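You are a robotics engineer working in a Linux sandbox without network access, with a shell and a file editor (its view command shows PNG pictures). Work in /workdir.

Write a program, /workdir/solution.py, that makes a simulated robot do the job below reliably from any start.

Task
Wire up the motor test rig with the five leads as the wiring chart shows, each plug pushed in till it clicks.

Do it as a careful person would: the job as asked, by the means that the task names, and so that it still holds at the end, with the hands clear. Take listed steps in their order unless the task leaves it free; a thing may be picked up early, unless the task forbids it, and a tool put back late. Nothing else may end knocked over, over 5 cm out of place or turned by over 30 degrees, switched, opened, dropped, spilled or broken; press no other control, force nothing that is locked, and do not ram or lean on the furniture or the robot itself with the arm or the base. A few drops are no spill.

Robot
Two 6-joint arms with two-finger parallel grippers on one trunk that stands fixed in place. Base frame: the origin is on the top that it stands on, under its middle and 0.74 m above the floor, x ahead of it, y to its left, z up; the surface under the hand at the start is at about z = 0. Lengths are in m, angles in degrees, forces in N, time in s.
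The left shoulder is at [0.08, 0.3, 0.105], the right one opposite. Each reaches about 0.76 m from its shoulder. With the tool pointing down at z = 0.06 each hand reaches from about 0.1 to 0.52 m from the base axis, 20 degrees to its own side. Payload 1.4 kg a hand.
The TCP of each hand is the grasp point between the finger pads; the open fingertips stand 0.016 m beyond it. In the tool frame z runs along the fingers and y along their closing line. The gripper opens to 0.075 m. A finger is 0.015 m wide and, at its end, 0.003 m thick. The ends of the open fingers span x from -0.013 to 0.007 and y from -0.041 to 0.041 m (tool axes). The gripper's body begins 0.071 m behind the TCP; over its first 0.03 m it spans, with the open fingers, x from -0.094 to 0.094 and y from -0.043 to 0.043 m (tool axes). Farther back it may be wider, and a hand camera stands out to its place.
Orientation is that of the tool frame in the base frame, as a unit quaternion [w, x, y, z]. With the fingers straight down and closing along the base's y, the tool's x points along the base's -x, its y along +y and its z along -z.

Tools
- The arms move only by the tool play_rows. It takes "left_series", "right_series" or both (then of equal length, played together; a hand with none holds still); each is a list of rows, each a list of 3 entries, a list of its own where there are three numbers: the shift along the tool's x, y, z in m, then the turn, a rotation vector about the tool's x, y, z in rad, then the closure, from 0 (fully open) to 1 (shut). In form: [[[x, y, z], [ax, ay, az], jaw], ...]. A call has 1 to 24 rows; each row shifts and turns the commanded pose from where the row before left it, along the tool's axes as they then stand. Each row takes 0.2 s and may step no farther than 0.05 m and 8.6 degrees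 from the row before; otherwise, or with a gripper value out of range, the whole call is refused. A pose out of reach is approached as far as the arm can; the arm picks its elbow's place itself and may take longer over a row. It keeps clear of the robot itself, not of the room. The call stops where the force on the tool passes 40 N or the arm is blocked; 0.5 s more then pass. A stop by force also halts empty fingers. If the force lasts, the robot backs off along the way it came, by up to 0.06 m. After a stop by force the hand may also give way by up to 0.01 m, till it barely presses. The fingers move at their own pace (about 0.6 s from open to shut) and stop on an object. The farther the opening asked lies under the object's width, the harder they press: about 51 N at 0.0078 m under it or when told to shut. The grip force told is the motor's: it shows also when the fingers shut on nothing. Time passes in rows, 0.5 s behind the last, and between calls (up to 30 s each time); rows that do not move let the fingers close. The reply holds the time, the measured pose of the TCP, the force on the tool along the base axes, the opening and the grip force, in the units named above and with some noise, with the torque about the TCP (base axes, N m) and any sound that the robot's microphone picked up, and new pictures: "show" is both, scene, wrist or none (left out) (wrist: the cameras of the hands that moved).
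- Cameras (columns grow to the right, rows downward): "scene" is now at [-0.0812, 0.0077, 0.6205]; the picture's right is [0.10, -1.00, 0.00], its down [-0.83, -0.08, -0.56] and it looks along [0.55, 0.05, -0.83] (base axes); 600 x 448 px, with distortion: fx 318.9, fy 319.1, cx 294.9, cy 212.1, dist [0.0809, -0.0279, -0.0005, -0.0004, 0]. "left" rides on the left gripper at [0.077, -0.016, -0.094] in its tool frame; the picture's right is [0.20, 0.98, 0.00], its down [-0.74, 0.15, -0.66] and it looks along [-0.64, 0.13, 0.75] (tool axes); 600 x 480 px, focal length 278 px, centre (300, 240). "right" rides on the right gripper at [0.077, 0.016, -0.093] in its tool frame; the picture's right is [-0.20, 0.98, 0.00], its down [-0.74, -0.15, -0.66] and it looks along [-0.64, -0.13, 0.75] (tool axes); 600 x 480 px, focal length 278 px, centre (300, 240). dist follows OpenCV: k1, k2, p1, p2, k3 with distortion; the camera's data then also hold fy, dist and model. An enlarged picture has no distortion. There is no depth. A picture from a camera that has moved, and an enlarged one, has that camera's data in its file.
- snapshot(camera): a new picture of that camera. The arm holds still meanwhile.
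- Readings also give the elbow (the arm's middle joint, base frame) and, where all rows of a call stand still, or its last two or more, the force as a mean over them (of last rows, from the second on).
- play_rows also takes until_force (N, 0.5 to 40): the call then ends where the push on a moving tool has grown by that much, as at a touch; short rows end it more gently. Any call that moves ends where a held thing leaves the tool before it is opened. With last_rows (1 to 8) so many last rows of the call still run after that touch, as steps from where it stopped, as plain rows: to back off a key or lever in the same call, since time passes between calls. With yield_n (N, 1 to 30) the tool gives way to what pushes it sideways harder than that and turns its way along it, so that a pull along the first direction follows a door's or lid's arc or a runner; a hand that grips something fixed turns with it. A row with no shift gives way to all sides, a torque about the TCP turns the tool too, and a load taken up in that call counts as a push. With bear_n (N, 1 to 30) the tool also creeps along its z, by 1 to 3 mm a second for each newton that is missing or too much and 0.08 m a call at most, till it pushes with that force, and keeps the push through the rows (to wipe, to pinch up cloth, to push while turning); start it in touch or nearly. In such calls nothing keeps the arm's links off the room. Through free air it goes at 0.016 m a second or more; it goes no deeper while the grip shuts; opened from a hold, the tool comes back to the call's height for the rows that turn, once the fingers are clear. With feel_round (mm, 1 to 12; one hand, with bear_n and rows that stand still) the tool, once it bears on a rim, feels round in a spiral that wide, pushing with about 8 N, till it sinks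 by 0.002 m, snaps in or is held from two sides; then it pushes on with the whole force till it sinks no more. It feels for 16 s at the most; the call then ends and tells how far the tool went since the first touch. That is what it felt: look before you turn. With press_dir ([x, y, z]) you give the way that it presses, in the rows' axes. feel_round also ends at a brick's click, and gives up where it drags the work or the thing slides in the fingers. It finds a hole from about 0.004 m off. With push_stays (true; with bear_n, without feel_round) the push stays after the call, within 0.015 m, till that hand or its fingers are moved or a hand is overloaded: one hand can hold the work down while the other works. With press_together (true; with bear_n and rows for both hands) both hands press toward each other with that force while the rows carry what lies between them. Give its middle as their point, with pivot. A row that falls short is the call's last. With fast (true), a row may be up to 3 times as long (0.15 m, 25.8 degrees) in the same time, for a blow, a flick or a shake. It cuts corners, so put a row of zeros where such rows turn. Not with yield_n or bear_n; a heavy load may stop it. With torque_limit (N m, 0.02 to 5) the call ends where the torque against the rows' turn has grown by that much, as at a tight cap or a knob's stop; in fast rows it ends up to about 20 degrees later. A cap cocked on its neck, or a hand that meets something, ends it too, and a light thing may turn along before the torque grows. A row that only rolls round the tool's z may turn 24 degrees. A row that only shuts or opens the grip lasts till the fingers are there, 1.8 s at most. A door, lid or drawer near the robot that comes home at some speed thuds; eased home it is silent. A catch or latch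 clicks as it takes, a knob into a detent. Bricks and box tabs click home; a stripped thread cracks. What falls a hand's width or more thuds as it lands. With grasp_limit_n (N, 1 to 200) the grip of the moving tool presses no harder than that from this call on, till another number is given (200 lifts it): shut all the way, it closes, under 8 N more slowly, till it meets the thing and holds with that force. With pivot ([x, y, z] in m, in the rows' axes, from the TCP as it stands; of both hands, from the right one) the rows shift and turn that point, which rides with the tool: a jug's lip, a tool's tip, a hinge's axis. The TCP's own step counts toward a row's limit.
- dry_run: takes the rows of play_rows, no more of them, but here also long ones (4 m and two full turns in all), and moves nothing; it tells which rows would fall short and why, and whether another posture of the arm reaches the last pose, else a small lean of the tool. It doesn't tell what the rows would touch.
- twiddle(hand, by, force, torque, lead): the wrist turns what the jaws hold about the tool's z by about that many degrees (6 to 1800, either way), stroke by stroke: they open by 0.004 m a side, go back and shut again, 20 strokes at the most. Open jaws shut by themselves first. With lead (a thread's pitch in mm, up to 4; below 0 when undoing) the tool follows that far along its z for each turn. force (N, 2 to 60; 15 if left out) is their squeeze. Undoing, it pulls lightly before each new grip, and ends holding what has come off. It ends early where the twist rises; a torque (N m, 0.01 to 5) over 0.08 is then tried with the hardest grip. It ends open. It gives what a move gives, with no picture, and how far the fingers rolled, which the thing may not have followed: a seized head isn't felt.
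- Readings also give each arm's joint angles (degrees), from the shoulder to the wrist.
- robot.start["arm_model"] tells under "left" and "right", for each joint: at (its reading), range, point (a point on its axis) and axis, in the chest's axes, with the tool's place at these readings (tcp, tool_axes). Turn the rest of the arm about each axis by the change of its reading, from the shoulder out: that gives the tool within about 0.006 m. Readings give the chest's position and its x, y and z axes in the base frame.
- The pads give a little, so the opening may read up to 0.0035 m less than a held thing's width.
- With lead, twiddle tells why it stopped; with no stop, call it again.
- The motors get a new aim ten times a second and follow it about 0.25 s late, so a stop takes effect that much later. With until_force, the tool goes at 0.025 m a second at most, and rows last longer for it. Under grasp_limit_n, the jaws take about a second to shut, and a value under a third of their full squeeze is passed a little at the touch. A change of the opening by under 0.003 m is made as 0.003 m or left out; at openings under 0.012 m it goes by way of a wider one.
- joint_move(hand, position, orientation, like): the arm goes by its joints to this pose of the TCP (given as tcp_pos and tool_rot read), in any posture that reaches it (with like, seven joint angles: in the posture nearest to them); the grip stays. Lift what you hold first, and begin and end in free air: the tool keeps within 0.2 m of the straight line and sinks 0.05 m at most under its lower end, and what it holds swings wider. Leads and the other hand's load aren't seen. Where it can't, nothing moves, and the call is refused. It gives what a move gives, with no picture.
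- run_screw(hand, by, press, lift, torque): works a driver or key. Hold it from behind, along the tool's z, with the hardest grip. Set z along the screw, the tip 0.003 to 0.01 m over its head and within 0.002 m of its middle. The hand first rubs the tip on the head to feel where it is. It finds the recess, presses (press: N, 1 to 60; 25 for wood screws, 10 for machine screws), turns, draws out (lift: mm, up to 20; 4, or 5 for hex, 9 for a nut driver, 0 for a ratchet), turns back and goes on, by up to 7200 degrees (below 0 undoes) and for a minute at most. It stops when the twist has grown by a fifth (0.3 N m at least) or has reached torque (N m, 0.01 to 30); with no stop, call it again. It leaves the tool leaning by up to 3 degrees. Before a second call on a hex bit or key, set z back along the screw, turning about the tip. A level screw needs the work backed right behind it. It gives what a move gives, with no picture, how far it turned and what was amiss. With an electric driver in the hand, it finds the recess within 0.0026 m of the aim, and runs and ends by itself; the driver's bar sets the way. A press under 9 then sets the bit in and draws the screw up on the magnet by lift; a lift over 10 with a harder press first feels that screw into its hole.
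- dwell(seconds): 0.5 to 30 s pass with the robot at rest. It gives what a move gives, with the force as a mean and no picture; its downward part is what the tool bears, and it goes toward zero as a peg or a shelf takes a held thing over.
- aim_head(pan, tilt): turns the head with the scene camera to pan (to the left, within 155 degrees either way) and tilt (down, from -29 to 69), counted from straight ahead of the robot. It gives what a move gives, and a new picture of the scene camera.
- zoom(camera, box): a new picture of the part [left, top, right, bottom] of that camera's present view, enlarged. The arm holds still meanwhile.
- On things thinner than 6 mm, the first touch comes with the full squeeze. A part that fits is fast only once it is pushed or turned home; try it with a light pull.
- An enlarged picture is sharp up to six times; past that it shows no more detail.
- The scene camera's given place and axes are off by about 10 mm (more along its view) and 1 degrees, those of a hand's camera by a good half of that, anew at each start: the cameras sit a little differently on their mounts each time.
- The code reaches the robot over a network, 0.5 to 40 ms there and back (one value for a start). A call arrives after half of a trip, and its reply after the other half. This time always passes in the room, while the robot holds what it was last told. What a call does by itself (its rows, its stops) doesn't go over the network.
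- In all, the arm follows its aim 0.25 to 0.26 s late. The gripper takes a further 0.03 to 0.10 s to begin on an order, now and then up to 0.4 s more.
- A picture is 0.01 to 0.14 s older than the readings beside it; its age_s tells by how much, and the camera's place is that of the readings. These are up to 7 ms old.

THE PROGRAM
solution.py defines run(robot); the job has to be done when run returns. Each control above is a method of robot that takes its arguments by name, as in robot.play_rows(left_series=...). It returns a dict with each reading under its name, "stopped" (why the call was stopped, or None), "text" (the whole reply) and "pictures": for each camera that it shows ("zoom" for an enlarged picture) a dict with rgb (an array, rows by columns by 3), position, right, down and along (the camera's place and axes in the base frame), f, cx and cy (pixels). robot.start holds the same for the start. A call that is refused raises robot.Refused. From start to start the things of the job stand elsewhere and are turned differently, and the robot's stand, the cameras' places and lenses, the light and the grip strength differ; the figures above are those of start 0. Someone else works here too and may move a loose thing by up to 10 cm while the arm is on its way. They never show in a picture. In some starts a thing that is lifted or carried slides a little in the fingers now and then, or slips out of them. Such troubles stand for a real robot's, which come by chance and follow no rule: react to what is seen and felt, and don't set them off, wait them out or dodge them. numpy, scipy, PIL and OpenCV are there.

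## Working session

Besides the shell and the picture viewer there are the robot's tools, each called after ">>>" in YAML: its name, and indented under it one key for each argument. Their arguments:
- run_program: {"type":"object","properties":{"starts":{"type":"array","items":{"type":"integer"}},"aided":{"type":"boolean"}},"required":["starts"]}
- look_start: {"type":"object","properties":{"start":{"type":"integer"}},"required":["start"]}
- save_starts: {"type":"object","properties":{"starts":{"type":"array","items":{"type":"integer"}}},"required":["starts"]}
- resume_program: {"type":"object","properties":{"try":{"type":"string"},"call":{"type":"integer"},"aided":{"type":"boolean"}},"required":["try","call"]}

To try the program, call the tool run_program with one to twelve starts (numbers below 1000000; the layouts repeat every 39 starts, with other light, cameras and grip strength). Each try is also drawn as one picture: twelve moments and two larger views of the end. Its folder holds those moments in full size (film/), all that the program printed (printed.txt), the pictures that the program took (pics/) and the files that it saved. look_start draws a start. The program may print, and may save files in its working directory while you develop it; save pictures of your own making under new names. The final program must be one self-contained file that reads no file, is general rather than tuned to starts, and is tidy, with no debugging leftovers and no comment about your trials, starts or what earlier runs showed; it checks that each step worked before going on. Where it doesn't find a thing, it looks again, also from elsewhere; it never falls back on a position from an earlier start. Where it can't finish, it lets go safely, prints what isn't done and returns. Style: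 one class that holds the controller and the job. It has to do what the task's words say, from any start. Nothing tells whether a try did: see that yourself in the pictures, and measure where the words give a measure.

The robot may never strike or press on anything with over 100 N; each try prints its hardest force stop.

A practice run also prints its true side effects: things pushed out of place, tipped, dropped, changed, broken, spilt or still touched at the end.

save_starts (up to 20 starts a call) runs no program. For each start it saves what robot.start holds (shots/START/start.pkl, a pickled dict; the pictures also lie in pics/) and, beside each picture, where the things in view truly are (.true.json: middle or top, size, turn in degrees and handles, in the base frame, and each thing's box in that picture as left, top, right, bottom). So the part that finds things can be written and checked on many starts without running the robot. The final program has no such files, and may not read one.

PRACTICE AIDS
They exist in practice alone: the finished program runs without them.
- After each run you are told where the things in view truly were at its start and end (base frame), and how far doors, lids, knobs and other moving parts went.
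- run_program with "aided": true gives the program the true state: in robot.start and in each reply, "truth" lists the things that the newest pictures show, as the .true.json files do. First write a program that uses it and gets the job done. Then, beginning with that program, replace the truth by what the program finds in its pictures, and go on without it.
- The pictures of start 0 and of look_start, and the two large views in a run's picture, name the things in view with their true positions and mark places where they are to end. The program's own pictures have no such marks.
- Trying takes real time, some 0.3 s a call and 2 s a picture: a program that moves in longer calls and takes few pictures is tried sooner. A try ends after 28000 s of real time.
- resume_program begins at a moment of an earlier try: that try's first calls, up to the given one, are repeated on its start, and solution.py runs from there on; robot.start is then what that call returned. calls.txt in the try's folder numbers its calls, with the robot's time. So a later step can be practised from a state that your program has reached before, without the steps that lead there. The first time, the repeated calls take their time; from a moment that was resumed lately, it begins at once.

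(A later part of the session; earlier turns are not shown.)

```bash
cd /workdir; sed -n 1,300p part2.py
```

```text
class Wiring:
    """The controller of both arms, and the job."""

    def __init__(self, robot):
        self.robot, self.heard = robot, ""
        self.arms = [Record(name=name, side=side, chain=make_chain(robot.start, name), jaw=0.0, sag=np.zeros(6), lag=LAG,
                            correction=np.eye(4), white=None, offset=np.zeros(3), skew=np.eye(3), rig=None, held=None,
                            astray=False)
                     for name, side in (("left", 1), ("right", -1))]
        self.take_readings(robot.start)
        for arm in self.arms:
            arm.aim = arm.tool
            arm.mount = inverse(arm.tool) @ make_view(robot.start["pictures"][arm.name], None).camera
        self.scene, self.rig, self.floor, self.labels, self.clutter, self.seated = None, None, None, [], [], set()
        self.leads = [Record(colour=colour, plugs=[], trace=None, moves=0, setbacks=0, tries=[]) for colour in ORDER]

    # Readings and moves

    def call(self, control, **arguments):
        try:
            reply = getattr(self.robot, control)(**arguments)
        except self.robot.Refused as refusal:
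            raise Setback(f"{control} was refused: {refusal}") from refusal
        self.heard += "".join(line for line in reply["text"].splitlines() if line.startswith("heard:"))
        return reply

    def take_readings(self, reply):
        for arm in self.arms:
            w, x, y, z = reply[arm.name + "_tool_rot"]
            arm.tool = pose(Rotation.from_quat([x, y, z, w]).as_matrix(), reply[arm.name + "_tcp_pos"])
            arm.joints, _ = joints_for(arm.chain, arm.tool, np.array(reply[arm.name + "_joint angles"])[JOINTS] * DEG)
            arm.force = np.array(reply[arm.name + "_wrist_force"])
            arm.opening = reply[arm.name + "_grip_width"]

    def play(self, arm, aims, step=0.04):
        """Leads the arm's aim through these poses in straight lines, as far as the joints allow."""
        joints, path, rows = arm.joints, [], []
        for tool in waypoints(arm.aim, aims, step, 7.5 * DEG):
            joints = joints_within(arm.chain, tool, joints)
            path.append(forward(arm.chain, joints)[0])
        for tool in waypoints(arm.aim, path, 0.048, 8.4 * DEG):
            change, arm.aim = inverse(arm.aim) @ tool, tool
            rows.append([change[:3, 3].tolist(), turn_of(change[:3, :3]).tolist(), arm.jaw])
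        for first in range(0, len(rows), 24):
            reply = self.call("play_rows", **{arm.name + "_series": rows[first:first + 24]})
            self.take_readings(reply)
            if reply["stopped"] or "out of reach" in reply["text"]:
                arm.aim, arm.astray = arm.tool, True
                raise Setback(f"the {arm.name} arm was stopped: {reply['stopped'] or 'out of reach'}")

    def go(self, arm, *path, step=0.04):
        """Moves along a path and eases into its end, aiming beyond it by as much as each joint lags."""
        joints = arm.joints
        for tool in path:
            before, joints = joints, joints_within(arm.chain, tool, joints)
        way, old = joints - before, arm.joints
        sense = np.tanh(way / (0.15 * DEG))
        aim = joints + arm.sag + sense * arm.lag
        length = np.linalg.norm(twist(forward(arm.chain, before)[0], path[-1]) * (1, 1, 1, 0.2, 0.2, 0.2))
        shares = [left / length for left in np.array([24, 12, 5, 1.5]) * MM if left < length] + [0]
        self.play(arm, [*path[:-1], *(forward(arm.chain, aim - share * way)[0] for share in shares)], step)
        if np.linalg.norm(arm.force) < 4 and apply(arm.tool, HEEL)[2] > 0.02 and not arm.astray:
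            moved = (abs(way) > 0.4 * DEG) & (abs(arm.joints - old) > 0.2 * DEG)
            short = np.clip(joints - arm.joints, -DEG, DEG) * moved
            arm.sag = arm.sag + 0.45 * short
            arm.lag = np.clip(arm.lag + 0.2 * sense * short, 0.4 * LAG, 1.8 * LAG)

    def set_opening(self, arm, opening):
        arm.jaw = float(max(1 - opening / FULL_OPENING, 0))
        self.play(arm, [arm.aim] * 3)

    def reset_aim(self, arm, tool):
        """Goes to a pose in free air by the joints, after which the arm's aim is known again."""
        x, y, z, w = Rotation.from_matrix(tool[:3, :3]).as_quat().tolist()
        self.take_readings(self.call("joint_move", hand=arm.name, position=tool[:3, 3].tolist(), orientation=[w, x, y, z]))
        arm.aim, arm.astray = tool, False

    def park(self, arm):
        home = hand_pose((0.27, arm.side * 0.47, 0.2), arm.side * 30 * DEG, 25 * DEG)
        if np.linalg.norm(arm.tool[:3, 3] - home[:3, 3]) > 0.03:
            self.go(arm, shift(max(0.15 - arm.tool[2, 3], 0) * UP) @ arm.tool, home)
        if arm.astray:
            self.reset_aim(arm, home)

    # Looking

    def zoom(self, camera, uv, power, size):
        half = np.array(size) / power / 2
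        uv = np.clip(uv, half, size - half)
        return self.call("zoom", camera=camera, box=np.concatenate([uv - half, uv + half]).tolist())["pictures"]["zoom"]

    def look(self, arm, point, power):
        """A view from the hand's camera, enlarged about a point of the base frame."""
        lens = self.robot.start["pictures"][arm.name]
        cam = apply(inverse(arm.tool @ arm.mount), point)
        uv = cam[:2] / max(cam[2], 0.01) * lens["f"] + (lens["cx"], lens["cy"])
        picture = self.zoom(arm.name, uv, power, lens["rgb"].shape[1::-1])
        view = make_view(picture, arm.white, arm.correction)
        view.tool, view.opening = view.camera @ inverse(arm.mount), arm.opening
        return view

    def overlook(self, point, power):
        """A view from the head's camera, enlarged about a point of the base frame."""
        picture = self.zoom("scene", pixels(self.scene, np.eye(4), point), power, self.scene.rgb.shape[1::-1])
        return make_view(picture, self.scene.white)

    def calibrate_camera(self, arm):
        """Finds how the hand's camera sits, from where it shows the open fingers' ends."""
        views = []
        for k in range(6):
            self.go(arm, hand_pose((0.25 - 0.012 * k, arm.side * (0.27 - 0.035 * (k % 3)), 0.13), 0, 5 * DEG))
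            views.append(self.look(arm, apply(arm.tool, HEEL - 10 * MM * UP), 2))
            arm.white = views[-1].white = find_white(views[0].rgb[:200])
            tips = find_fingertips(views[-2:]) if k else None
            if tips is None:
                continue
            view = views[-2]
            ends = HEEL + np.array([[-0.3, -1.5, -0.3], [-0.3, 1.5, -0.3]]) * MM + np.outer((-0.5, 0.5), view.opening * LEFT)
            marks = point_marks(view, ends, tips, np.full(2, 4.0), np.zeros(2))
            eye, sigma = arm.mount[:3, 3], np.array([8 * MM] * 3 + [0.5 * DEG] * 3)
            delta = solve_pose([marks], view.tool, eye, sigma, np.zeros(6), 100)
            if (abs(delta) < 3.5 * sigma).all():
                mount = inverse(nudged(np.eye(4), eye, delta)) @ arm.mount
                arm.correction, arm.mount = inverse(arm.mount) @ mount, mount
                return
        raise Setback(f"the {arm.name} camera does not show the fingers")

    def find_rig(self):
        """Finds the boxes with the head's camera and learns their labels."""
        sigma = np.array([0.06, 0.06, 0.012, 0.02, 0.02, 0.1])
        ahead = [self.overlook((0.39, y, 0.03), 3) for y in (0.17, -0.02, -0.2)]
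        guesses = sorted(itertools.product((0.39, 0.33, 0.45), np.arange(-0.15, 0.26, 0.05)),
                         key=lambda g: np.hypot(3 * (g[0] - 0.39), g[1] - 0.06))
        for x, y in guesses:
            fit = fit_rig(ahead, shift((x, y, 0)), [], SOCKETS, np.zeros(3), sigma, 0.045)
            if len(fit.rims) >= 7:
                break
        else:
            raise Setback("the rig is not in sight")
        views = [self.overlook(apply(fit.pose, on_face(y, SOCKET_Z)), 6) for y in (0.112, 0.0, -0.105, -0.2)]
        self.rig = refine_rig(views, fit.pose, [], SOCKETS, np.zeros(3), sigma, np.zeros(6)).pose
        self.labels = learn_labels(views, self.rig)
        self.floor = shift(-self.rig[2, 3] * UP) @ levelled(self.rig)

    def placed(self, arm, target):
        """A pose of the rig's frame near a hand, in that arm's readings: these are off by an offset and a skew."""
        target = self.floor @ target
        return pose(arm.skew @ target[:3, :3], target[:3, 3] + arm.offset)

    def whereabouts(self, arm, reading):
        return inverse(self.floor) @ pose(arm.skew.T @ reading[:3, :3], reading[:3, 3] - arm.offset)

    def expect_rig(self, arm):
        arm.rig = arm.tool @ inverse(self.whereabouts(arm, arm.tool))

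    def locate_rig(self, arm, socket, trust):
        """Finds the rig with a hand's camera, and learns from it by how much that arm's readings are off."""
        self.expect_rig(arm)
        self.track_rig(arm, socket, 1.3, (15, 3), 0.045)
        error = twist(self.placed(arm, inverse(arm.rig) @ arm.tool), arm.tool)
        arm.offset, arm.skew = arm.offset + trust * error[:3], turn(trust * error[3:]) @ arm.skew

    def open_sockets(self, colour=None):
        return [socket for socket in (sockets_of(colour) if colour else SOCKETS) if socket not in self.seated]

    def track_rig(self, arm, socket, power, doubt, reach):
        """Corrects where the rig stands in an arm's readings, which are off by an amount that varies."""
        view = self.look(arm, apply(arm.rig @ seat_of(socket), (0, 0, -5 * MM)), power)
        sigma = np.repeat(doubt, 3) * np.repeat((MM, DEG), 3)
        fit = fit_rig([view], arm.rig, self.labels, self.open_sockets(), seat_of(socket)[:3, 3], sigma, reach)
        if len(fit.rims) + len(fit.labels) < (2 if reach > 0.02 else 1):
            raise Setback(f"the {arm.name} camera does not show {socket}")
        arm.rig = fit.pose

    def survey(self):
        """Looks which plugs are in their sockets, where the others lie, and where the cords run."""
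        centres = [(-0.1, y) for y in (0.17, -0.03, -0.25)]
        views = [self.overlook(apply(self.rig, (*centre, 0)), 2.6) for centre in centres]
        self.seated = {s for s in self.seated if any(shows_plug(v, self.rig @ seat_of(s), SOCKETS[s][1]) for v in views)}
        self.clutter = find_clutter(views, self.rig)
        for lead in self.leads:
            count = len(self.open_sockets(lead.colour))
            lead.trace = trace_lead(views, self.rig, lead.colour, hanging=count < 2)
            lead.plugs = distinct([found for view, centre in zip(views, centres) if count
                                   for found in loose_plugs(view, self.rig, lead.colour, centre, 0.24, 1.7)], count)

    def search(self, lead):
        """Looks again for a lead's plugs, more closely with the head's camera and then with the hands' cameras."""
        count, found = len(self.open_sockets(lead.colour)), []
        windows = [(apply(plug, MIDDLE), 6) for plug in lead.plugs] + [((-0.1, y, 0), 3.5) for y in (-0.1, 0.08, -0.28, 0.26)]
        for centre, power in windows:
            view = self.overlook(apply(self.rig, centre), power)
            found += loose_plugs(view, self.rig, lead.colour, centre, 0.7 / power, 1.55)
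            lead.plugs = distinct(found, count)
            if len(lead.plugs) == count and min(rating for rating, _ in sorted(found, key=lambda f: -f[0])[:count]) > 1.8:
                return
        for centre, _ in windows[-4:]:
            arm, tool = self.arms_for(centre[1])[0], hand_pose((-0.11, centre[1], 0.13), 0, 5 * DEG)
            if len(lead.plugs) < count and self.reaches(arm, [tool]):
                self.go(arm, self.placed(arm, tool))
                self.expect_rig(arm)
                found += loose_plugs(self.look(arm, apply(arm.rig, centre), 1), arm.rig, lead.colour, centre, 0.16, 1.55)
                lead.plugs = distinct(found, count)
                self.park(arm)

    # Planning

    def room(self, tool, opening):
        """How far the hand stays from the boxes, the seated plugs and the clutter, at a pose in the rig's frame."""
        plugs = [apply(seat_of(s), plug_for(s).body * [[-1.4, -0.5, -0.5], [0, 0.5, 0.5]]) for s in self.seated]
        return clearance(apply(tool, hand_points(opening)), np.array([*BOXES, *MOTOR, *plugs, *self.clutter]))

    def reaches(self, arm, tools):
        """Whether an arm reaches these poses of the rig's frame, clear of itself and with some travel left."""
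        path = [arm.aim] + [self.placed(arm, tool) for tool in tools]
        if any(slack(arm.chain, tool) < 2 * DEG for tool in path[1:]):
            return False
        changes = [inverse(a) @ b for a, b in zip(path, path[1:])]
        rows = [[change[:3, 3].tolist(), turn_of(change[:3, :3]).tolist(), arm.jaw] for change in changes]
        return "short" not in self.call("dry_run", **{arm.name + "_series": rows})["text"]

    def can_go_down(self, arm, tool, colour, doubt=7 * MM):
        """Whether a hand can come down to a pose on the bench, also if it turns out to be a little nearer."""
        nearer = shift(-doubt * AHEAD) @ tool
        return (self.room(tool, PLUGS[colour].body[1] + LEEWAY) > 2 * MM
                and self.reaches(arm, [shift(0.03 * UP) @ tool, shift(0.03 * UP) @ nearer, nearer]))

    def serves(self, arm, socket):
        """Whether an arm has the reach to push a plug into a socket."""
        seat = self.placed(arm, grip_pose(seat_of(socket), SOCKETS[socket][1]))
        return slack(arm.chain, seat) > 2 * DEG and np.linalg.norm((seat[:3, 3] - arm.chain.points[0])[:2]) < 0.545

    def arms_for(self, y):
        return sorted(self.arms, key=lambda arm: -arm.side * apply(self.rig, y * LEFT)[1])

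    def other_cords(self, lead):
        return np.vstack([other.trace for other in self.leads if other is not lead])

    def ends_of(self, lead):
        """Each loose plug of a lead with each socket that it may go into, its partner's pose and its side of that."""
        sockets = self.open_sockets(lead.colour)
        poses = lead.plugs + [seat_of(socket) for socket in sockets_of(lead.colour) if socket not in sockets]
        return [Record(lead=lead, plug=plug, socket=socket, partner=partner,
                       side=np.sign((along(plug, [-0.04]) - along(partner, [-0.04]))[0, 1]))
                for plug, partner in zip(lead.plugs, poses[::-1]) for socket in sockets]

    def choose_lead(self, leads):
        """The first lead of the order in which the cords, lying or wired, get least in the way of the plugs."""
        def precedence_cost(first, second):
            blocked = sum(crowding(plug, first.colour, second.trace) for plug in first.plugs)
            covered = sum(crowding(plug, second.colour, wired_course(first.colour), margin=5 * MM) for plug in second.plugs)
            return 2 * blocked + covered

        def reluctance(lead):
            count = len(self.open_sockets(lead.colour))
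            return 0.3 * lead.setbacks + 3 * (len(lead.plugs) < count) - 1.5 * (count == 1 or lead.moves > 0)

        cost = {(a.colour, b.colour): precedence_cost(a, b) for a, b in itertools.permutations(leads, 2)}
        return min(itertools.permutations(leads), key=lambda order: reluctance(order[0]) + sum(
            cost[a.colour, b.colour] for a, b in itertools.combinations(order, 2)))[0]

    def upset(self, end):
        """What it costs to put a lead's first plug in: it may drag or cross its partner, or make that cross later."""
        sockets = self.open_sockets(end.lead.colour)
        if len(sockets) == 1:
            return 0.0
        seat, swapped = seat_of(end.socket), end.socket != sockets[int(end.side < 0)]
        other = sockets[1 - sockets.index(end.socket)]
        stranded = not any(self.serves(arm, other) and slack(arm.chain, self.placed(
            arm, grip_pose(pose(pos=end.partner[:3, 3]), end.lead.colour))) > 0 for arm in self.arms)
        return (min(strain(seat, end.partner) / 0.02, 4) + 2.5 * ramp(crossing(seat, end.partner, end.side), 0.01, 0.05)
                + swapped * (0.7 if plug_for(end.socket) is ROUND else 2.0) + 0.5 * stranded)

    def choose_move(self, lead):
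        """The best end, arm and grip. Only a plug that is held by its rear can go in; any other is just moved."""
        cords, options = self.other_cords(lead), []
        for end in self.ends_of(lead):
            cost = self.upset(end) + abs(end.plug[1, 3] - SOCKETS[end.socket][0]) + 1.5 * on_edge(end.partner)
            tries = [t for t in lead.tries if np.linalg.norm(twist(t.plug, end.plug)[:2]) < 0.012]
            for arm, grip in itertools.product(self.arms, GRIPS):
                direct = grip is REAR_GRIP and self.serves(arm, end.socket) and not on_edge(end.plug)
                across = -arm.side * apply(self.floor, (end.plug[1, 3] + SOCKETS[end.socket][0]) / 2 * LEFT)[1]
                options.append((cost + across + 2 * crowding(end.plug, lead.colour, cords, grip)
                                + (0 if direct else 1.1 + 0.4 * lead.moves + 0.6 * grip.on_cord + 0.01 * GRIPS.index(grip))
                                + sum(0.55 * (t.grip.heel == grip.heel) + 0.25 * (t.arm is arm) for t in tries)
                                + sum(0.15 for t in lead.tries if t.arm is arm and t.socket == end.socket), end, arm, grip))
        for _, end, arm, grip in sorted(options, key=lambda option: option[0]):
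            if self.can_go_down(arm, grip_pose(end.plug, lead.colour, grip), lead.colour):
                return end, arm, grip
        raise Setback(f"no arm can take a {lead.colour} plug")

    def places_for(self, end):
        """Places on the bench for a plug, best first. It comes to lie pointing away from the bend of its cord."""
        colour, bend = end.lead.colour, along(end.partner, [-BEND])[0]
        x, y = (grid.ravel() for grid in np.meshgrid(np.arange(-0.2, -0.04, 0.008), np.arange(-0.36, 0.27, 0.008)))
        yaw = np.arctan2(y - bend[1], x - bend[0])
        places = np.tile(np.eye(4), (len(x), 1, 1))
        places[:, :3, :3] = turn(np.outer(yaw, UP))
```

```bash
cd /workdir; sed -n 300,600p part2.py; cat spy.py full.py lg.sh
```

```text
        places[:, :3, :3] = turn(np.outer(yaw, UP))
        places[:, :3, 3] = np.stack([x, y, 0 * x + PLUGS[colour].body[2] / 2], 1)
        cords = np.vstack([self.other_cords(end.lead), along(end.partner, np.arange(-0.06, 0.01, 0.004))])
        cost = (sum(weight * crowding(places, colour, cords, margin=margin * MM) for weight, margin in ((2, 3), (1, 9), (0.5, 16)))
                + 0.5 * crowding(places, colour, cords, GRIPS[12]) + strain(places, end.partner) / 0.05
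                + crossing(places, end.partner, end.side) / 0.02 + ((np.hypot(x - bend[0], y - bend[1]) - 0.19) / 0.06) ** 2
                + (yaw / (70 * DEG)) ** 2 + ((x + 0.065) / 0.09) ** 2 + abs(y - SOCKETS[end.socket][0]) / 0.3
                + sum(0.5 * ramp(np.hypot(x - t.plug[0, 3], y - t.plug[1, 3]), 0.03, 0.01) for t in end.lead.tries))
        for _ in range(30):
            k = cost.argmin()
            yield places[k]
            cost[np.hypot(x - x[k], y - y[k]) < 0.018] = np.inf

    def drop_off(self, arm):
        """The tool's pose for leaving the held plug where it can be taken again. One on its edge is to tip over."""
        held, fallback = arm.held, None
        rolls = np.array((-48, 48) if held.standing else (0,))[::1 if held.end.lead.moves % 4 < 2 else -1] * DEG
        for place, roll in itertools.product(self.places_for(held.end), rolls):
            tool = shift(abs(roll) * 0.011 * UP) @ place @ pose(turn(roll * AHEAD)) @ grip_pose(np.eye(4), held.colour, held.grip)
            if apply(tool, hand_points(0.03))[:, 2].min() > -6 * MM and self.can_go_down(arm, tool, held.colour):
                if any(self.serves(other, held.end.socket) and self.can_go_down(
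                        other, grip_pose(place, held.colour), held.colour, 25 * MM) for other in self.arms):
                    return tool
                fallback = tool if fallback is None else fallback
        return fallback

    # Fetching a plug

    def sight_plug(self, arm, plug, colour):
        """Finds a lying plug with the hand's camera, near where it is expected."""
        view, sigma = self.look(arm, apply(plug, MIDDLE), 2.5), (6, 6, 6, 8, 6, 12)
        bench = shift(0.02 * arm.rig[:3, 0]) @ arm.rig
        spots = [spot for _, spot in spot_plugs(view, bench, colour, apply(inverse(bench) @ plug, MIDDLE), 0.06)
                 if np.linalg.norm(twist(spot, plug)[:2]) < 0.03 and spot[:3, 0] @ plug[:3, 0] > 0.7]
        fits = [fit_spot(view, spot, colour, sigma, (4, 3, 2, 1.5, 1, 0.7)) for spot in spots]
        best = max(fits + [best_fit(view, plug, colour, sigma, 0.012)],
                   key=lambda fit: fit.agree - abs((inverse(plug) @ fit.pose)[1, 3]) / 0.08)
        if best.agree < 0.45:
            raise Setback(f"the {colour} plug is not where it was")
        return upright(best.pose, colour)

    def follow_plug(self, arm, plug, colour):
        view, sigma = self.look(arm, apply(plug, MIDDLE), 4), (4, 4, 4, 3, 3, 4)
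        fit = best_fit(view, plug, colour, sigma, 0.01)
        if PLUGS[colour] is not ROUND and fit.agree < 0.7:
            other = best_fit(view, toppled(plug, colour), colour, (4, 4, 4, 10, 3, 4), 0.01)
            fit = other if other.agree > fit.agree + 0.15 else fit
        if fit.agree < 0.4:
            raise Setback(f"the {colour} plug is not where it was")
        return upright(fit.pose, colour)

    def fetch(self, arm, end, grip):
        """Takes a plug, whose pose in the rig's frame is known roughly, and lifts it off the bench."""
        colour = end.lead.colour
        end.lead.tries.append(Record(plug=end.plug, socket=end.socket, arm=arm, grip=grip))
        arm.jaw = float(1 - (PLUGS[colour].body[1] + LEEWAY) / FULL_OPENING)
        self.go(arm, *(self.placed(arm, shift(z * UP) @ grip_pose(end.plug, colour, grip)) for z in (0.13, 0.06)))
        self.expect_rig(arm)
        plug = self.sight_plug(arm, arm.rig @ end.plug, colour)
        self.go(arm, shift(0.014 * UP) @ grip_pose(plug, colour, grip))
        plug = self.follow_plug(arm, plug, colour)
        for z in (0, -1.5 * MM):
            self.go(arm, shift(z * UP) @ grip_pose(plug, colour, grip), step=0.01)
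            plug = self.follow_plug(arm, plug, colour)
            if arm.tool[2, 3] - grip_pose(plug, colour, grip)[2, 3] < 2 * MM:
                break
        self.set_opening(arm, 0)
        if abs(arm.opening + 1.5 * MM - (5 * MM if grip.on_cord else section(plug, colour)[0])) > 2.2 * MM:
            raise Setback(f"the fingers did not close on the {colour} plug")
        arm.held = Record(end=end, colour=colour, grip=grip, pose=inverse(arm.tool) @ plug, deeper=np.zeros(3),
                          standing=on_edge(plug) and not grip.on_cord)
        error = twist(self.placed(arm, end.plug), plug)[:3]
        arm.offset = arm.offset + 0.5 * error * (np.linalg.norm(error) < 0.012)
        back = np.clip(apply(self.whereabouts(arm, plug), nose_of(colour))[0] + 0.055, 0, 0.04) * -arm.rig[:3, 0]
        self.go(arm, shift(0.6 * back + 0.015 * UP) @ arm.tool, shift(back + 0.055 * UP) @ arm.tool, step=0.025)

    def check_hold(self, arm):
        """Measures how the plug sits between the fingers."""
        held = arm.held
        view = self.look(arm, apply(arm.tool @ held.pose, MIDDLE), 4.5)
        axis = unit(held.pose[:3, 0] * (1, 0, 1))
        start = pose(np.array([axis, LEFT, np.cross(axis, LEFT)]).T, (held.pose[:3, 3] - held.deeper) * (1, 0, 1))
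        fit = best_fit(view, view.tool @ start, held.colour, (3, 0.5, 3, 0.7, 4, 0.7))
        if fit.agree < 0.5:
            raise Setback(f"the {held.colour} plug is not seen between the fingers")
        held.pose = shift(held.deeper) @ inverse(view.tool) @ fit.pose

    def deepen(self, arm, by):
        """Takes the held plug to be farther along the camera's line of sight, on which pictures tell little."""
        ray = unit(apply(arm.held.pose, nose_of(arm.held.colour)) - arm.mount[:3, 3])
        arm.held.deeper = arm.held.deeper + by * ray
        arm.held.pose = shift(by * ray) @ arm.held.pose

    def way_out(self, arm):
        """A pose of the rig's frame that takes the held plug up and clear of the boxes' sides."""
        now = self.whereabouts(arm, arm.tool)
        return shift((min(-0.06 - now[0, 3], 0), 0, max(0.08 - now[2, 3], 0))) @ now

    def lay_down(self, arm):
        """Lays the held plug down in a good place on the bench."""
        arm.held.end.lead.moves += 1
        tool = self.drop_off(arm)
        if tool is not None:
            path = [self.way_out(arm), shift(0.06 * UP) @ tool, shift(3 * MM * UP) @ tool]
            self.go(arm, *(self.placed(arm, tool) for tool in path), step=0.03)
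        self.let_go(arm)

    def let_go(self, arm):
        arm.held = None
        self.set_opening(arm, arm.opening + LEEWAY)
        self.go(arm, shift(0.035 * UP - 0.008 * AHEAD) @ arm.tool)

    # Plugging in

    def tool_for(self, arm, socket, tip):
        """The tool's pose that holds the plug straight, with its tip at this offset from the socket's mouth."""
        return arm.rig @ seat_of(socket) @ shift(tip - nose_of(arm.held.colour)) @ inverse(arm.held.pose)

    def tip_of(self, arm, socket):
        return apply(inverse(arm.rig @ seat_of(socket)) @ arm.tool @ arm.held.pose, nose_of(arm.held.colour))

    def tip_jacobian(self, arm):
        """How the joints move the held plug's tip, in the rig's axes, and how they turn it."""
        tool, jacobian = forward(arm.chain, arm.joints)
        lever = tool[:3, :3] @ apply(arm.held.pose, nose_of(arm.held.colour))
        return np.vstack([arm.rig[:3, :3].T @ (jacobian[:3] + np.cross(jacobian[3:].T, lever).T), jacobian[3:]])

    def bear(self, arm, steps):
        """Plays steps: a tool pose, a forward force at the tip, and the way (1 or -1) that the tip is to go.

        The joints are springs, so each is aimed beyond its place by what it needs to give that force.
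        """
        jacobian = self.tip_jacobian(arm)
        onward, joints, aims = np.linalg.solve(jacobian, np.eye(6)[0]), arm.joints, []
        for tool, force, way in steps:
            before, (joints, _) = joints, joints_for(arm.chain, tool, joints)
            friction = np.tanh((joints - before + way * onward * MM) / (0.1 * DEG)) * arm.lag
            aims.append(forward(arm.chain, joints + arm.sag + friction + force * jacobian[0] / STIFFNESS)[0])
        self.play(arm, aims)

    def touch(self, arm, socket, spot):
        """Sets the nose lightly on the box's face at a spot, and returns where it came to rest."""
        self.go(arm, self.tool_for(arm, socket, spot - 17 * MM * AHEAD))
        self.track_rig(arm, socket, 2, (4, 0.7), 0.012)
        self.check_hold(arm)
        if self.room(inverse(arm.rig) @ self.tool_for(arm, socket, nose_of(arm.held.colour)), arm.opening) < MM:
            raise Setback(f"the {arm.held.colour} plug sits too far back in the fingers")
        self.go(arm, self.tool_for(arm, socket, spot - 7 * MM * AHEAD))
        self.track_rig(arm, socket, 2, (2, 0.7), 0.008)
        self.bear(arm, [(self.tool_for(arm, socket, spot + x * MM * AHEAD), force, 1)
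                        for x, force in ((-3, 0), (-1, 0), (0, 0), (0.5, 1), (0.5, 2), (0.5, 2))])
        self.track_rig(arm, socket, 2, (2, 0.7), 0.008)
        self.deepen(arm, np.clip(-self.tip_of(arm, socket)[0], -4 * MM, 4 * MM))
        return self.tip_of(arm, socket)

    def enter(self, arm, socket, spot):
        """Brings the nose into the socket's mouth, aiming anew by what it missed."""
        trim = np.zeros(3)
        for _ in range(5):
            miss = (self.touch(arm, socket, spot + trim) - spot) * (0, 1, 1)
            if np.linalg.norm(miss) < 1.7 * MM:
                return True
            trim -= 0.4 * np.clip(miss, -3 * MM, 3 * MM)
            self.back_out(arm)
        return False

    def push(self, arm, socket):
        """Pushes straight on in ever harder strokes, till the plug clicks. Gives up if the nose is not in the hole."""
        anchor, axis = self.tool_for(arm, socket, np.zeros(3)), arm.rig[:3, 0]
        start = apply(anchor @ arm.held.pose, nose_of(arm.held.colour))
        self.heard = ""
        for forces in STROKES:
            depth = (apply(arm.tool @ arm.held.pose, nose_of(arm.held.colour)) - start) @ axis
            try:
                self.bear(arm, [(shift(axis * (depth + MM)) @ anchor, force, 1) for force in forces])
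                if not self.clicked():
                    self.track_rig(arm, socket, 2, (3, 0.7), 0.008)
            except Setback as setback:
                if self.clicked() or "blocked" in str(setback):
                    break
                raise
            tip = self.tip_of(arm, socket)
            if self.clicked() or tip[0] < (min(max(forces), 17) - 14) * 0.15 * MM or np.hypot(*tip[1:]) > 3 * MM:
                break
        return self.clicked()

    def clicked(self):
        return "snap" in self.heard or "click" in self.heard

    def back_out(self, arm):
        tool, axis = arm.tool, arm.rig[:3, 0]
        self.bear(arm, [(shift(-k * MM * axis) @ tool, 0, -1) for k in (0, 0, 2, 5, 9, 14, 20, 26)])

    def carry(self, arm, end):
        """Brings the held plug before its socket. It goes high over its partner, so that the cord turns over freely."""
        seat, start = seat_of(end.socket), self.way_out(arm)
        ys = start[1, 3], end.partner[1, 3], (end.partner[1, 3] + seat[1, 3]) / 2
        arch = [shift((-0.07, y, 0.14)) for y in ys] if crossing(seat, end.partner, end.side) > ABREAST else []
        plugs = arch + [seat @ shift(tip - nose_of(end.lead.colour)) for tip in np.array([(-50, 0, 35), (-42, 0, 15)]) * MM]
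        self.go(arm, *(self.placed(arm, tool) for tool in [start] + [plug @ inverse(arm.held.pose) for plug in plugs]))

    def plug_in(self, arm, end):
        socket = end.socket
        self.check_hold(arm)
        self.carry(arm, end)
        self.locate_rig(arm, socket, 0.4)
        for spot in np.array([(0, 0, 0.5), (0, 0, 1.5), (0, 0, -0.7), (0, 0, 0.5)]) * MM:
            if self.enter(arm, socket, spot):
                if self.push(arm, socket):
                    self.seated.add(socket)
                    arm.held = None
                    self.play(arm, [forward(arm.chain, arm.joints + arm.sag)[0]] * 2)
                    return self.let_go(arm)
                self.back_out(arm)
        raise Setback(f"the {arm.held.colour} plug does not go into {socket}")

    # The job

    def prepare(self, pan):
        """Gets to know both arms' cameras and where the rig stands."""
        for arm in self.arms:
            self.reset_aim(arm, hand_pose((0.3, arm.side * 0.29, 0.15), 0, 5 * DEG))
            self.calibrate_camera(arm)
            self.park(arm)
        picture = self.call("aim_head", pan=pan, tilt=57)["pictures"]["scene"]
        self.scene = make_view(picture, find_white(picture["rgb"][220:340, 160:440]))
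        self.find_rig()
        for arm, socket in zip(self.arms, ("tester A", "tester SENSOR")):
            self.go(arm, self.placed(arm, seat_of(socket) @ hand_pose((-0.08, 0, 0.07), 0, 20 * DEG)))
            self.locate_rig(arm, socket, 1.0)
            self.park(arm)

    def advance(self, lead):
        """Does a lead's next step: one plug goes into its socket, or to a better place on the bench."""
        count = len(self.open_sockets(lead.colour))
        if lead.tries or len(lead.plugs) < count:
            self.search(lead)
        if len(lead.plugs) < count:
            raise Setback(f"a {lead.colour} plug is not in sight")
        end, arm, grip = self.choose_move(lead)
        self.fetch(arm, end, grip)
        if grip is REAR_GRIP and self.serves(arm, end.socket) and not arm.held.standing:
            self.plug_in(arm, end)
            lead.tries, lead.moves = [], 0
        else:
            self.lay_down(arm)

    def clear_away(self, arm):
        """Lays down what the hand still holds, and takes the hand out of the way."""
        if arm.held and arm.opening > 2 * MM:
            plug = self.whereabouts(arm, arm.tool @ arm.held.pose)
            if plug[0, 3] > -0.025 and abs(plug[2, 3] - SOCKET_Z) < 0.012:
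                self.attempt(self.back_out, arm)
            self.attempt(self.lay_down, arm)
        if arm.held or arm.opening < PLUGS["red"].body[1] or arm.tool[2, 3] < 0.04:
            self.attempt(self.let_go, arm)
        if not self.attempt(self.park, arm):
            self.attempt(self.park, arm)

    def attempt(self, action, *arguments):
        try:
            action(*arguments)
        except Setback as setback:
            print(setback)
            return False
        return True

    def step(self):
        """Surveys the bench and does one step. Tells whether anything was left to try."""
        self.survey()
        leads = [lead for lead in self.leads if self.open_sockets(lead.colour) and lead.setbacks < 8]
        if leads:
            lead = self.choose_lead(leads)
            lead.setbacks += not self.attempt(self.advance, lead)
            for arm in self.arms:
                self.clear_away(arm)
        return bool(leads)

    def run(self):
        if any(self.attempt(self.prepare, pan) for pan in (0, 8, -8)):
            for _ in range(40):
                if not self.step():
                    break
        if self.open_sockets():
            print("not plugged in:", ", ".join(self.open_sockets()))
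"""dev only: logs what job.py does"""
import sys,glob,pickle,functools,time,os
import numpy as np, cv2
from PIL import Image
import job
from job import *
np.set_printoptions(precision=1,suppress=True,linewidth=220)
_f=open('dev.txt','w'); T0=time.time(); N=[0]; PIC=[0]
def log(*a): print(f'{N[0]:4d}',*a,file=_f,flush=True)
def eul(T): return Rotation.from_matrix(T[:3,:3]).as_euler('xyz',degrees=True)
def show(T): return f'{T[:3,3]*1e3}{eul(T)}'
class Spy:
    def __init__(s,robot): s._r=robot; s.start=robot.start; s.Refused=robot.Refused; s.last=robot.start
    def __getattr__(s,name):
        def call(**k):
            o=getattr(s._r,name)(**k); N[0]+=1
            if 'left_tcp_pos' in o: s.last=o
            known=('every row','left hand would','right hand would','time:','left_','right_','chest','head','left joints','right joints','taken','stops so far','row ','the last pose','another posture','no posture')
            extra=[l for l in o['text'].split('\n') if not l.startswith(known) and 'times; it has' not in l and l]
            if extra: log('   #',extra)
            return o
        return call
def wrap(owner,name,after):
    fn=getattr(owner,name)
    @functools.wraps(fn)
    def w(*a,**k):
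        r=fn(*a,**k); after(r,*a,**k); return r
    setattr(owner,name,w)
def keep(tag,im):
    os.makedirs('dbg',exist_ok=True); Image.fromarray(im).save(f'dbg/{N[0]:04d}_{tag}.jpg',quality=88)
def bright(view): return ((np.clip(view.rgb,0,255)/255)**0.7*255).astype(np.uint8).copy()
def dots(im,m,T):
    for p,w,q in zip(pixels(m.view,T,m.points),m.weight,m.found):
        p,q=(tuple(int(c) for c in np.clip(a,-1e3,2e3)*16) for a in (p,q))
        cv2.circle(im,p,14,(0,255,0) if w>0 else (255,0,255),-1,cv2.LINE_AA,4)
        if w>0: cv2.line(im,p,q,(0,255,255),1,cv2.LINE_AA,4)
def after_plug(r,view,start,colour,*a):
    if hasattr(view,'tool'):
        log('    plug',colour,'%.2f'%r.agree,show(r.pose),'in grip',show(grip_pose(np.eye(4),colour)@inverse(view.tool)@r.pose))
        im=bright(view)
        if r.marks: dots(im,r.marks,r.pose)
        keep('plug',im)
def after_rig(r,views,*a):
    if hasattr(views[0],'tool'):
        log('    rig',show(r.pose),'rims',''.join(sorted(s[0]+s.split()[1][0] for s in r.rims)),'labels',''.join(sorted(s[0]+s.split()[1][0] for s in r.labels)))
        im=bright(views[0])
        for m in r.edges+r.words: dots(im,m,r.pose)
        keep('rig',im)
wrap(job,'best_fit',after_plug); wrap(job,'fit_rig',after_rig)
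wrap(Wiring,'calibrate_camera',lambda r,s,arm:log('mount',arm.name,arm.mount[:3,3]*1e3,turn_of(arm.correction[:3,:3])/DEG))
wrap(Wiring,'find_rig',lambda r,s:log('scene rig',show(s.rig)))
wrap(Wiring,'go',lambda r,s,arm,*p,**k:log('  go',arm.name,p[-1][:3,3]*1e3,'miss',twist(p[-1],arm.tool)*([1e3]*3+[57.3]*3),'F',arm.force,'w %.1f'%(arm.opening*1e3)))
def save(w,tag=''):
    d={k:v for k,v in w.__dict__.items() if k!='robot'}
    pickle.dump((N[0],d,w.robot.start),open(f'state_{N[0]}.pkl','wb')); log('state',tag,'real %.0f'%(time.time()-T0))
def restore(robot,path):
    w=Wiring.__new__(Wiring); N[0],d,start=pickle.load(open('/workdir/runs/'+path,'rb')); w.__dict__.update(d)
    w.robot=Spy(robot); w.robot.start=start
    for a in w.arms:
        if a.held and not hasattr(a.held,'deeper'): a.held.deeper=np.zeros(3)
    return w
def keep_view(r,s,arm,*a):
    os.makedirs('views',exist_ok=True)
    pickle.dump(dict(rgb=r.rgb.astype(np.uint8),f=r.f,centre=r.centre,camera=r.camera,tool=r.tool,opening=r.opening,held=arm.held,rig=arm.rig,arm=arm.name,white=r.white),open(f'views/{N[0]:04d}.pkl','wb'))
wrap(Wiring,'look',keep_view)
def load_view(path):
    d=pickle.load(open(path,'rb')); v=make_view(dict(rgb=d['rgb'],f=d['f'],cx=d['centre'][0]+.5,cy=d['centre'][1]+.5,position=d['camera'][:3,3],right=d['camera'][:3,0],down=d['camera'][:3,1],along=d['camera'][:3,2]),find_white(pickle.load(open([f for f in sorted(glob.glob(os.path.dirname(path)+'/*.pkl'))][0 if d['arm']=='left' else 2],'rb'))['rgb'][:200]) if d.get('white') is None else d['white'])
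    v.tool,v.opening,v.held,v.rig,v.arm=d['tool'],d['opening'],d['held'],d['rig'],d['arm']
    if v.tool is None: del v.tool
    return v

def before(owner,name,fn0):
    fn=getattr(owner,name)
    @functools.wraps(fn)
    def w(*a,**k):
        fn0(*a,**k); return fn(*a,**k)
    setattr(owner,name,w)
def tiplog(tag):
    def f(r,s,arm,socket,*a):
        if arm.held:
            T=inverse(arm.rig@seat_of(socket))@arm.tool@arm.held.pose
            log('   '+tag,socket,np.round(s.tip_of(arm,socket)*1e3,2).tolist(),eul(T),'F',arm.force)
    return f
wrap(Wiring,'track_rig',tiplog('tip'))
wrap(Wiring,'push',lambda r,s,arm,socket:log('PUSH',socket,r,'F',arm.force))
def short(p): return '(%.0f,%.0f,%.0f°%s)'%(p[0,3]*1e3,p[1,3]*1e3,heading(p)/DEG,' EDGE' if on_edge(p) else '')
BGR=dict(yellow=(255,230,0),orange=(255,130,0),white=(255,255,255),blue=(60,120,255),red=(255,0,0))
def after_survey(r,s):
    log('SURVEY seated',len(s.seated),' '.join(l.colour[0]+''.join(short(p)+'%.1f'%crowding(p,l.colour,s.other_cords(l)) for p in l.plugs) for l in s.leads if l.plugs))
    x,y=np.meshgrid(np.arange(0.07,-0.3,-MM),np.arange(0.38,-0.42,-MM),indexing='ij'); im=np.zeros((*x.shape,3),np.float32)
    for v in (VIEWS[-3],VIEWS[-1],VIEWS[-2]):
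        uv=pixels(v,s.rig,np.stack([x,y,0*x+0.004],-1)); ok=in_picture(v,uv); im[ok]=sample(v.rgb,uv)[ok]
    im=((np.clip(im,0,255)/255)**0.75*255).astype(np.uint8); tr=im//4
    P=lambda p:(int((0.38-p[1])*1e3),int((0.07-p[0])*1e3))
    for l in s.leads:
        for p in l.trace:
            u,v=P(p)
            if 0<=v<tr.shape[0] and 0<=u<tr.shape[1]: tr[v,u]=BGR[l.colour]
        for p in l.plugs: a,b=along(p,[-0.026,0.012]); cv2.arrowedLine(tr,P(a),P(b),(0,255,0),1,cv2.LINE_AA,tipLength=.3)
    for lo,hi in s.clutter: cv2.rectangle(tr,P(lo),P(hi),(255,0,255),1)
    cv2.putText(im,str(N[0]),(5,20),0,.7,(255,255,255),2); keep('top',im); keep('trace',tr)
wrap(Wiring,'survey',after_survey)
wrap(Wiring,'search',lambda r,s,l:log('SEARCH',l.colour,[short(p) for p in l.plugs]))
wrap(Wiring,'sight_plug',lambda r,s,arm,plug,*a:log('   sight off',twist(plug,r)*([1e3]*3+[57.3]*3)))
before(Wiring,'fetch',lambda s,arm,end,grip:log('FETCH',arm.name,end.lead.colour,short(end.plug),'grip %.0f %d %.0f'%(grip.heel*1e3,grip.way,grip.tilt/DEG),'to',end.socket))
wrap(Wiring,'drop_off',lambda r,s,arm:log('LAY',arm.name,r is not None and short(r@inverse(grip_pose(np.eye(4),arm.held.colour,arm.held.grip)))))
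before(Wiring,'plug_in',lambda s,arm,end:(log('PLUG IN',arm.name,end.socket,'flip' if crossing(seat_of(end.socket),end.partner,end.side)>ABREAST else ''),save(s)))
wrap(Wiring,'locate_rig',lambda r,s,arm,*a:log('   offset',arm.name,arm.offset*1e3,turn_of(arm.skew)/DEG))
before(Wiring,'step',lambda s:save(s))
job.print=lambda *a:log('PRINT',*a)
VIEWS=[]
def keep_scene(r,s,*a):
    VIEWS.append(r); os.makedirs('views',exist_ok=True)
    pickle.dump(dict(rgb=r.rgb.astype(np.uint8),f=r.f,centre=r.centre,camera=r.camera,tool=None,opening=0,held=None,rig=s.rig,arm='scene',white=r.white),open(f'views/{N[0]:04d}.pkl','wb'))
wrap(Wiring,'overlook',keep_scene)
def truth(w,*names):
    o=w.robot.snapshot(camera='scene'); o2=w.robot.snapshot(camera='left')
    seen=[]
    for r in (o,o2):
        T=r['truth']; T=T if isinstance(T,list) else sum(T.values(),[])
        for t in T:
            s=str({k:t[k] for k in t if k in('name','centre','size','yaw','tilt','foot_top_z','top','middle')})
            if any(n in t['name'] for n in names) and s not in seen: seen.append(s); log('   TRUTH',s)

wrap(Wiring,'touch',lambda r,s,arm,socket,start:log('  TOUCH',np.round(start*1e3,1).tolist(),np.round(r*1e3,2).tolist(),'deeper %.1f'%(1e3*np.linalg.norm(arm.held.deeper)*np.sign(arm.held.deeper[2]))))
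def where(w,arm,colour):
    r=w.robot.snapshot(camera=arm.name); T=r['truth']; T=T if isinstance(T,list) else sum(T.values(),[])
    c=[t for t in T if t['name']==colour+' plug']; p=apply(arm.tool@arm.held.pose,(-0.008,0,0))
    if not c: return None
    t=min(c,key=lambda t:np.linalg.norm(p-t['centre'])); return t['centre'],t['yaw'],t['tilt'],t['foot_top_z']
import sys; sys.path.insert(0,'/workdir')
from spy import *
def run(robot):
    w=Wiring(Spy(robot)); w.run(); print('seated',len(w.seated),'calls',N[0],'setbacks',sum(l.setbacks for l in w.leads))
#!/bin/bash
# usage: lg.sh rundir [from to]
grep -E "SURVEY|SEARCH|FETCH|PLUG IN|PUSH .* False|PRINT|heard: [^s]|RELOC|LAY|stopped|Traceback" $1/dev.txt | awk -v a=${2:-0} -v b=${3:-99999} '$1>=a && $1<=b' | cut -c1-${4:-260}
```

View /workdir/m.png

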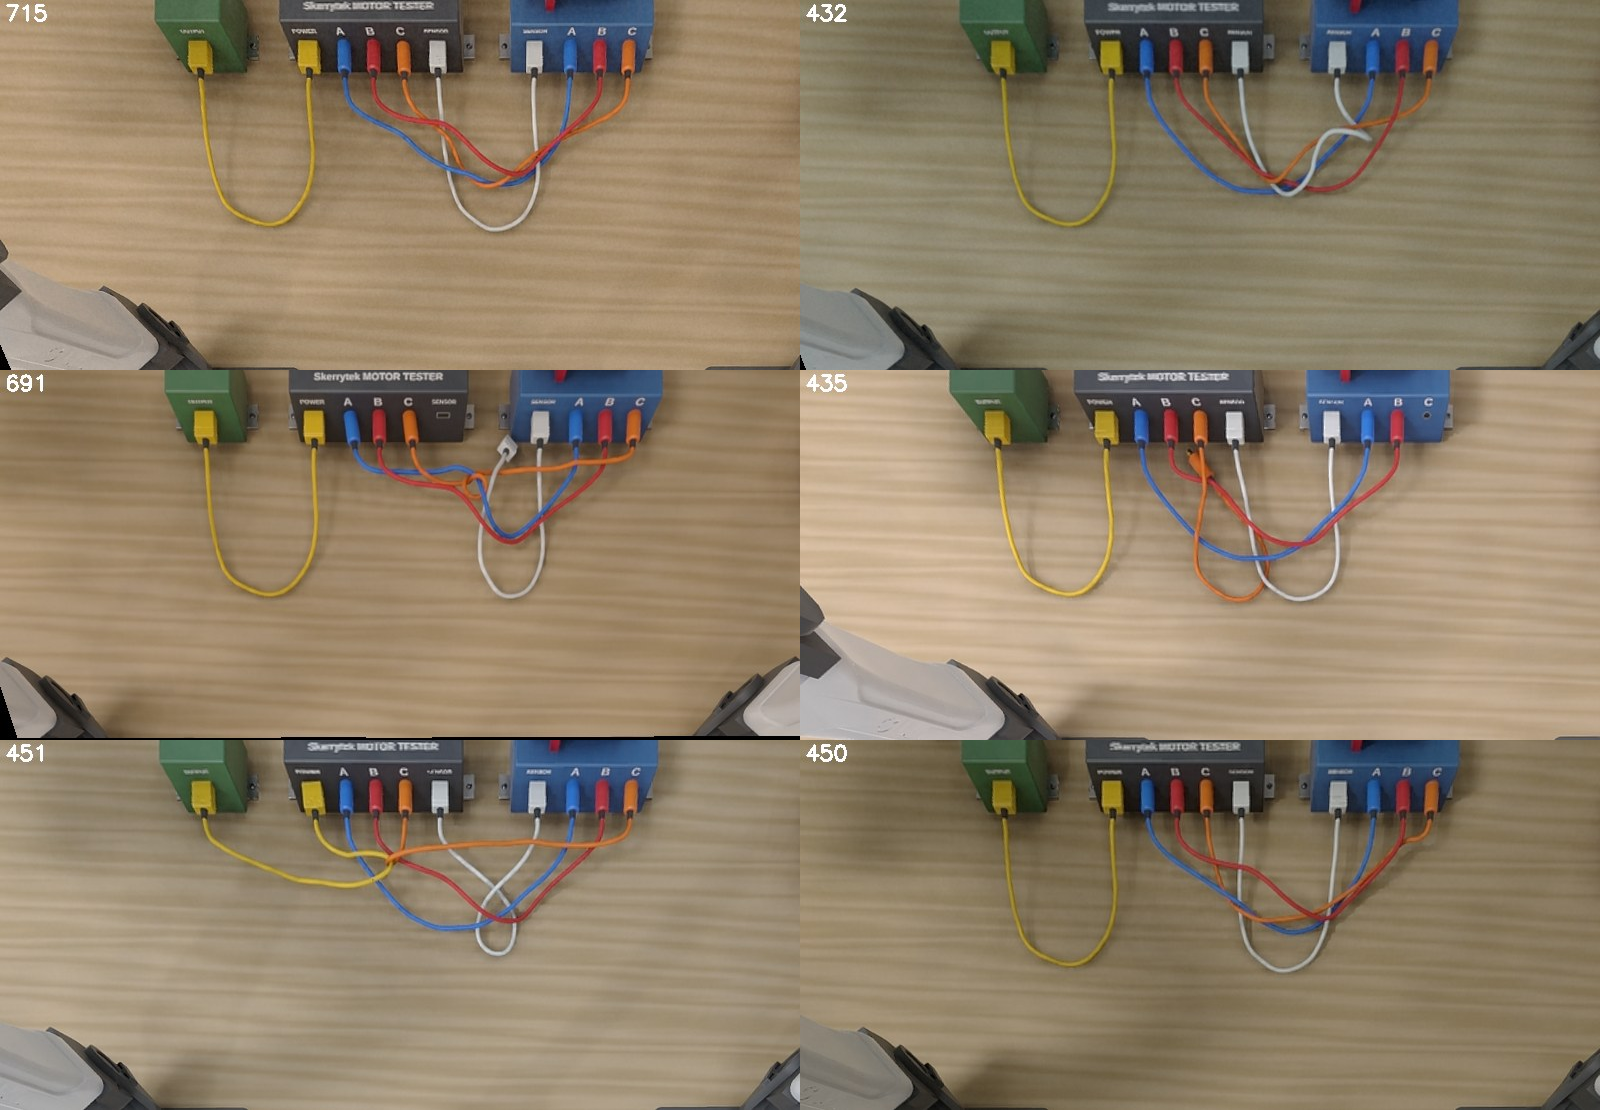

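```bash
cd /workdir; sed -n 360,400p part1.py; ls runs/041_start1 runs/041_start1/views | head -40
```

```text
    """How well a label matches at each offset within the search range."""
    patch, inside = face_patch(view, rig, label.y, LABEL_Z, label.half + search)
    if not inside.any():
        return None
    patch = cv2.GaussianBlur(patch, (0, 0), 1.5)
    size = label.patch.shape[::-1]
    spread = cv2.blur(patch ** 2, size) - cv2.blur(patch, size) ** 2
    valid = (cv2.blur(inside.astype(np.float32), size) > 0.99) & (spread > 25)
    a, b = size[1] // 2, size[0] // 2
    return cv2.matchTemplate(patch, label.patch, cv2.TM_CCOEFF_NORMED) * valid[a:-a, b:-b]


def peaks_of(score, least, size=21):
    rows, columns = np.nonzero((score > least) & (score == cv2.dilate(score, np.ones((size, size)))))
    return sorted(zip(score[rows, columns], rows, columns), reverse=True)


def landmark_candidates(view, rig, labels, rims, reach):
    """Spots on the front plane that look like a rim or a label: (model place, seen place, score), as y + iz."""
    found = []
    for label in labels:
        score = match_label(view, rig, label, reach) if label.coarse else None
        for value, row, column in peaks_of(score, 0.55)[:3] if score is not None else ():
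            at = complex(label.y, LABEL_Z)
            found.append((at, at + complex(column - len(score) // 2, row - len(score) // 2) * TEXEL, value))
    step, middle = 0.4 * MM, complex(-0.035, SOCKET_Z)
    flat, inside = face_patch(view, rig, middle.real, middle.imag, (0.225 + reach, reach + 6 * MM), step)
    flat = cv2.GaussianBlur(flat, (0, 0), 0.7)
    valid = inside & (cv2.blur(flat ** 2, (21, 15)) - cv2.blur(flat, (21, 15)) ** 2 > 9)
    for plug in (ROUND, POWER, SENSOR):
        a, b = plug.rim
        best = np.zeros_like(flat)
        for sy, sz in ((1, 1), (0.9, 0.86), (1.1, 1.14)):
            ny, nz = int((a + 3 * MM) / step), int((b + 2.6 * MM) / step)
            ty, tz = np.meshgrid(np.arange(-ny, ny + 1) * step / sy, np.arange(-nz, nz + 1) * step / sz)
            away = np.hypot(ty, tz) - a if plug is ROUND else np.maximum(abs(ty) - a, abs(tz) - b)
            template = np.exp(-0.5 * (away / (0.55 * MM)) ** 2) - 0.15 * (away < 0)
            score = cv2.matchTemplate(flat, template.astype(np.float32), cv2.TM_CCOEFF_NORMED)
            best = np.maximum(best, np.pad(score, ((nz, nz), (ny, ny))))
        for value, row, column in peaks_of(best * valid, 0.5)[:10]:
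            seen = middle + complex(column - flat.shape[1] // 2, row - flat.shape[0] // 2) * step
runs/041_start1:
calls.txt
dev.txt
film
film.png
pics
printed.txt
solution.py
views

runs/041_start1/views:
0003.pkl
0005.pkl
0009.pkl
0011.pkl
0013.pkl
0015.pkl
0017.pkl
0019.pkl
0022.pkl
0024.pkl
0028.pkl
0030.pkl
0032.pkl
0034.pkl
0036.pkl
0038.pkl
0041.pkl
0043.pkl
0047.pkl
0049.pkl
0051.pkl
0053.pkl
0055.pkl
0057.pkl
```

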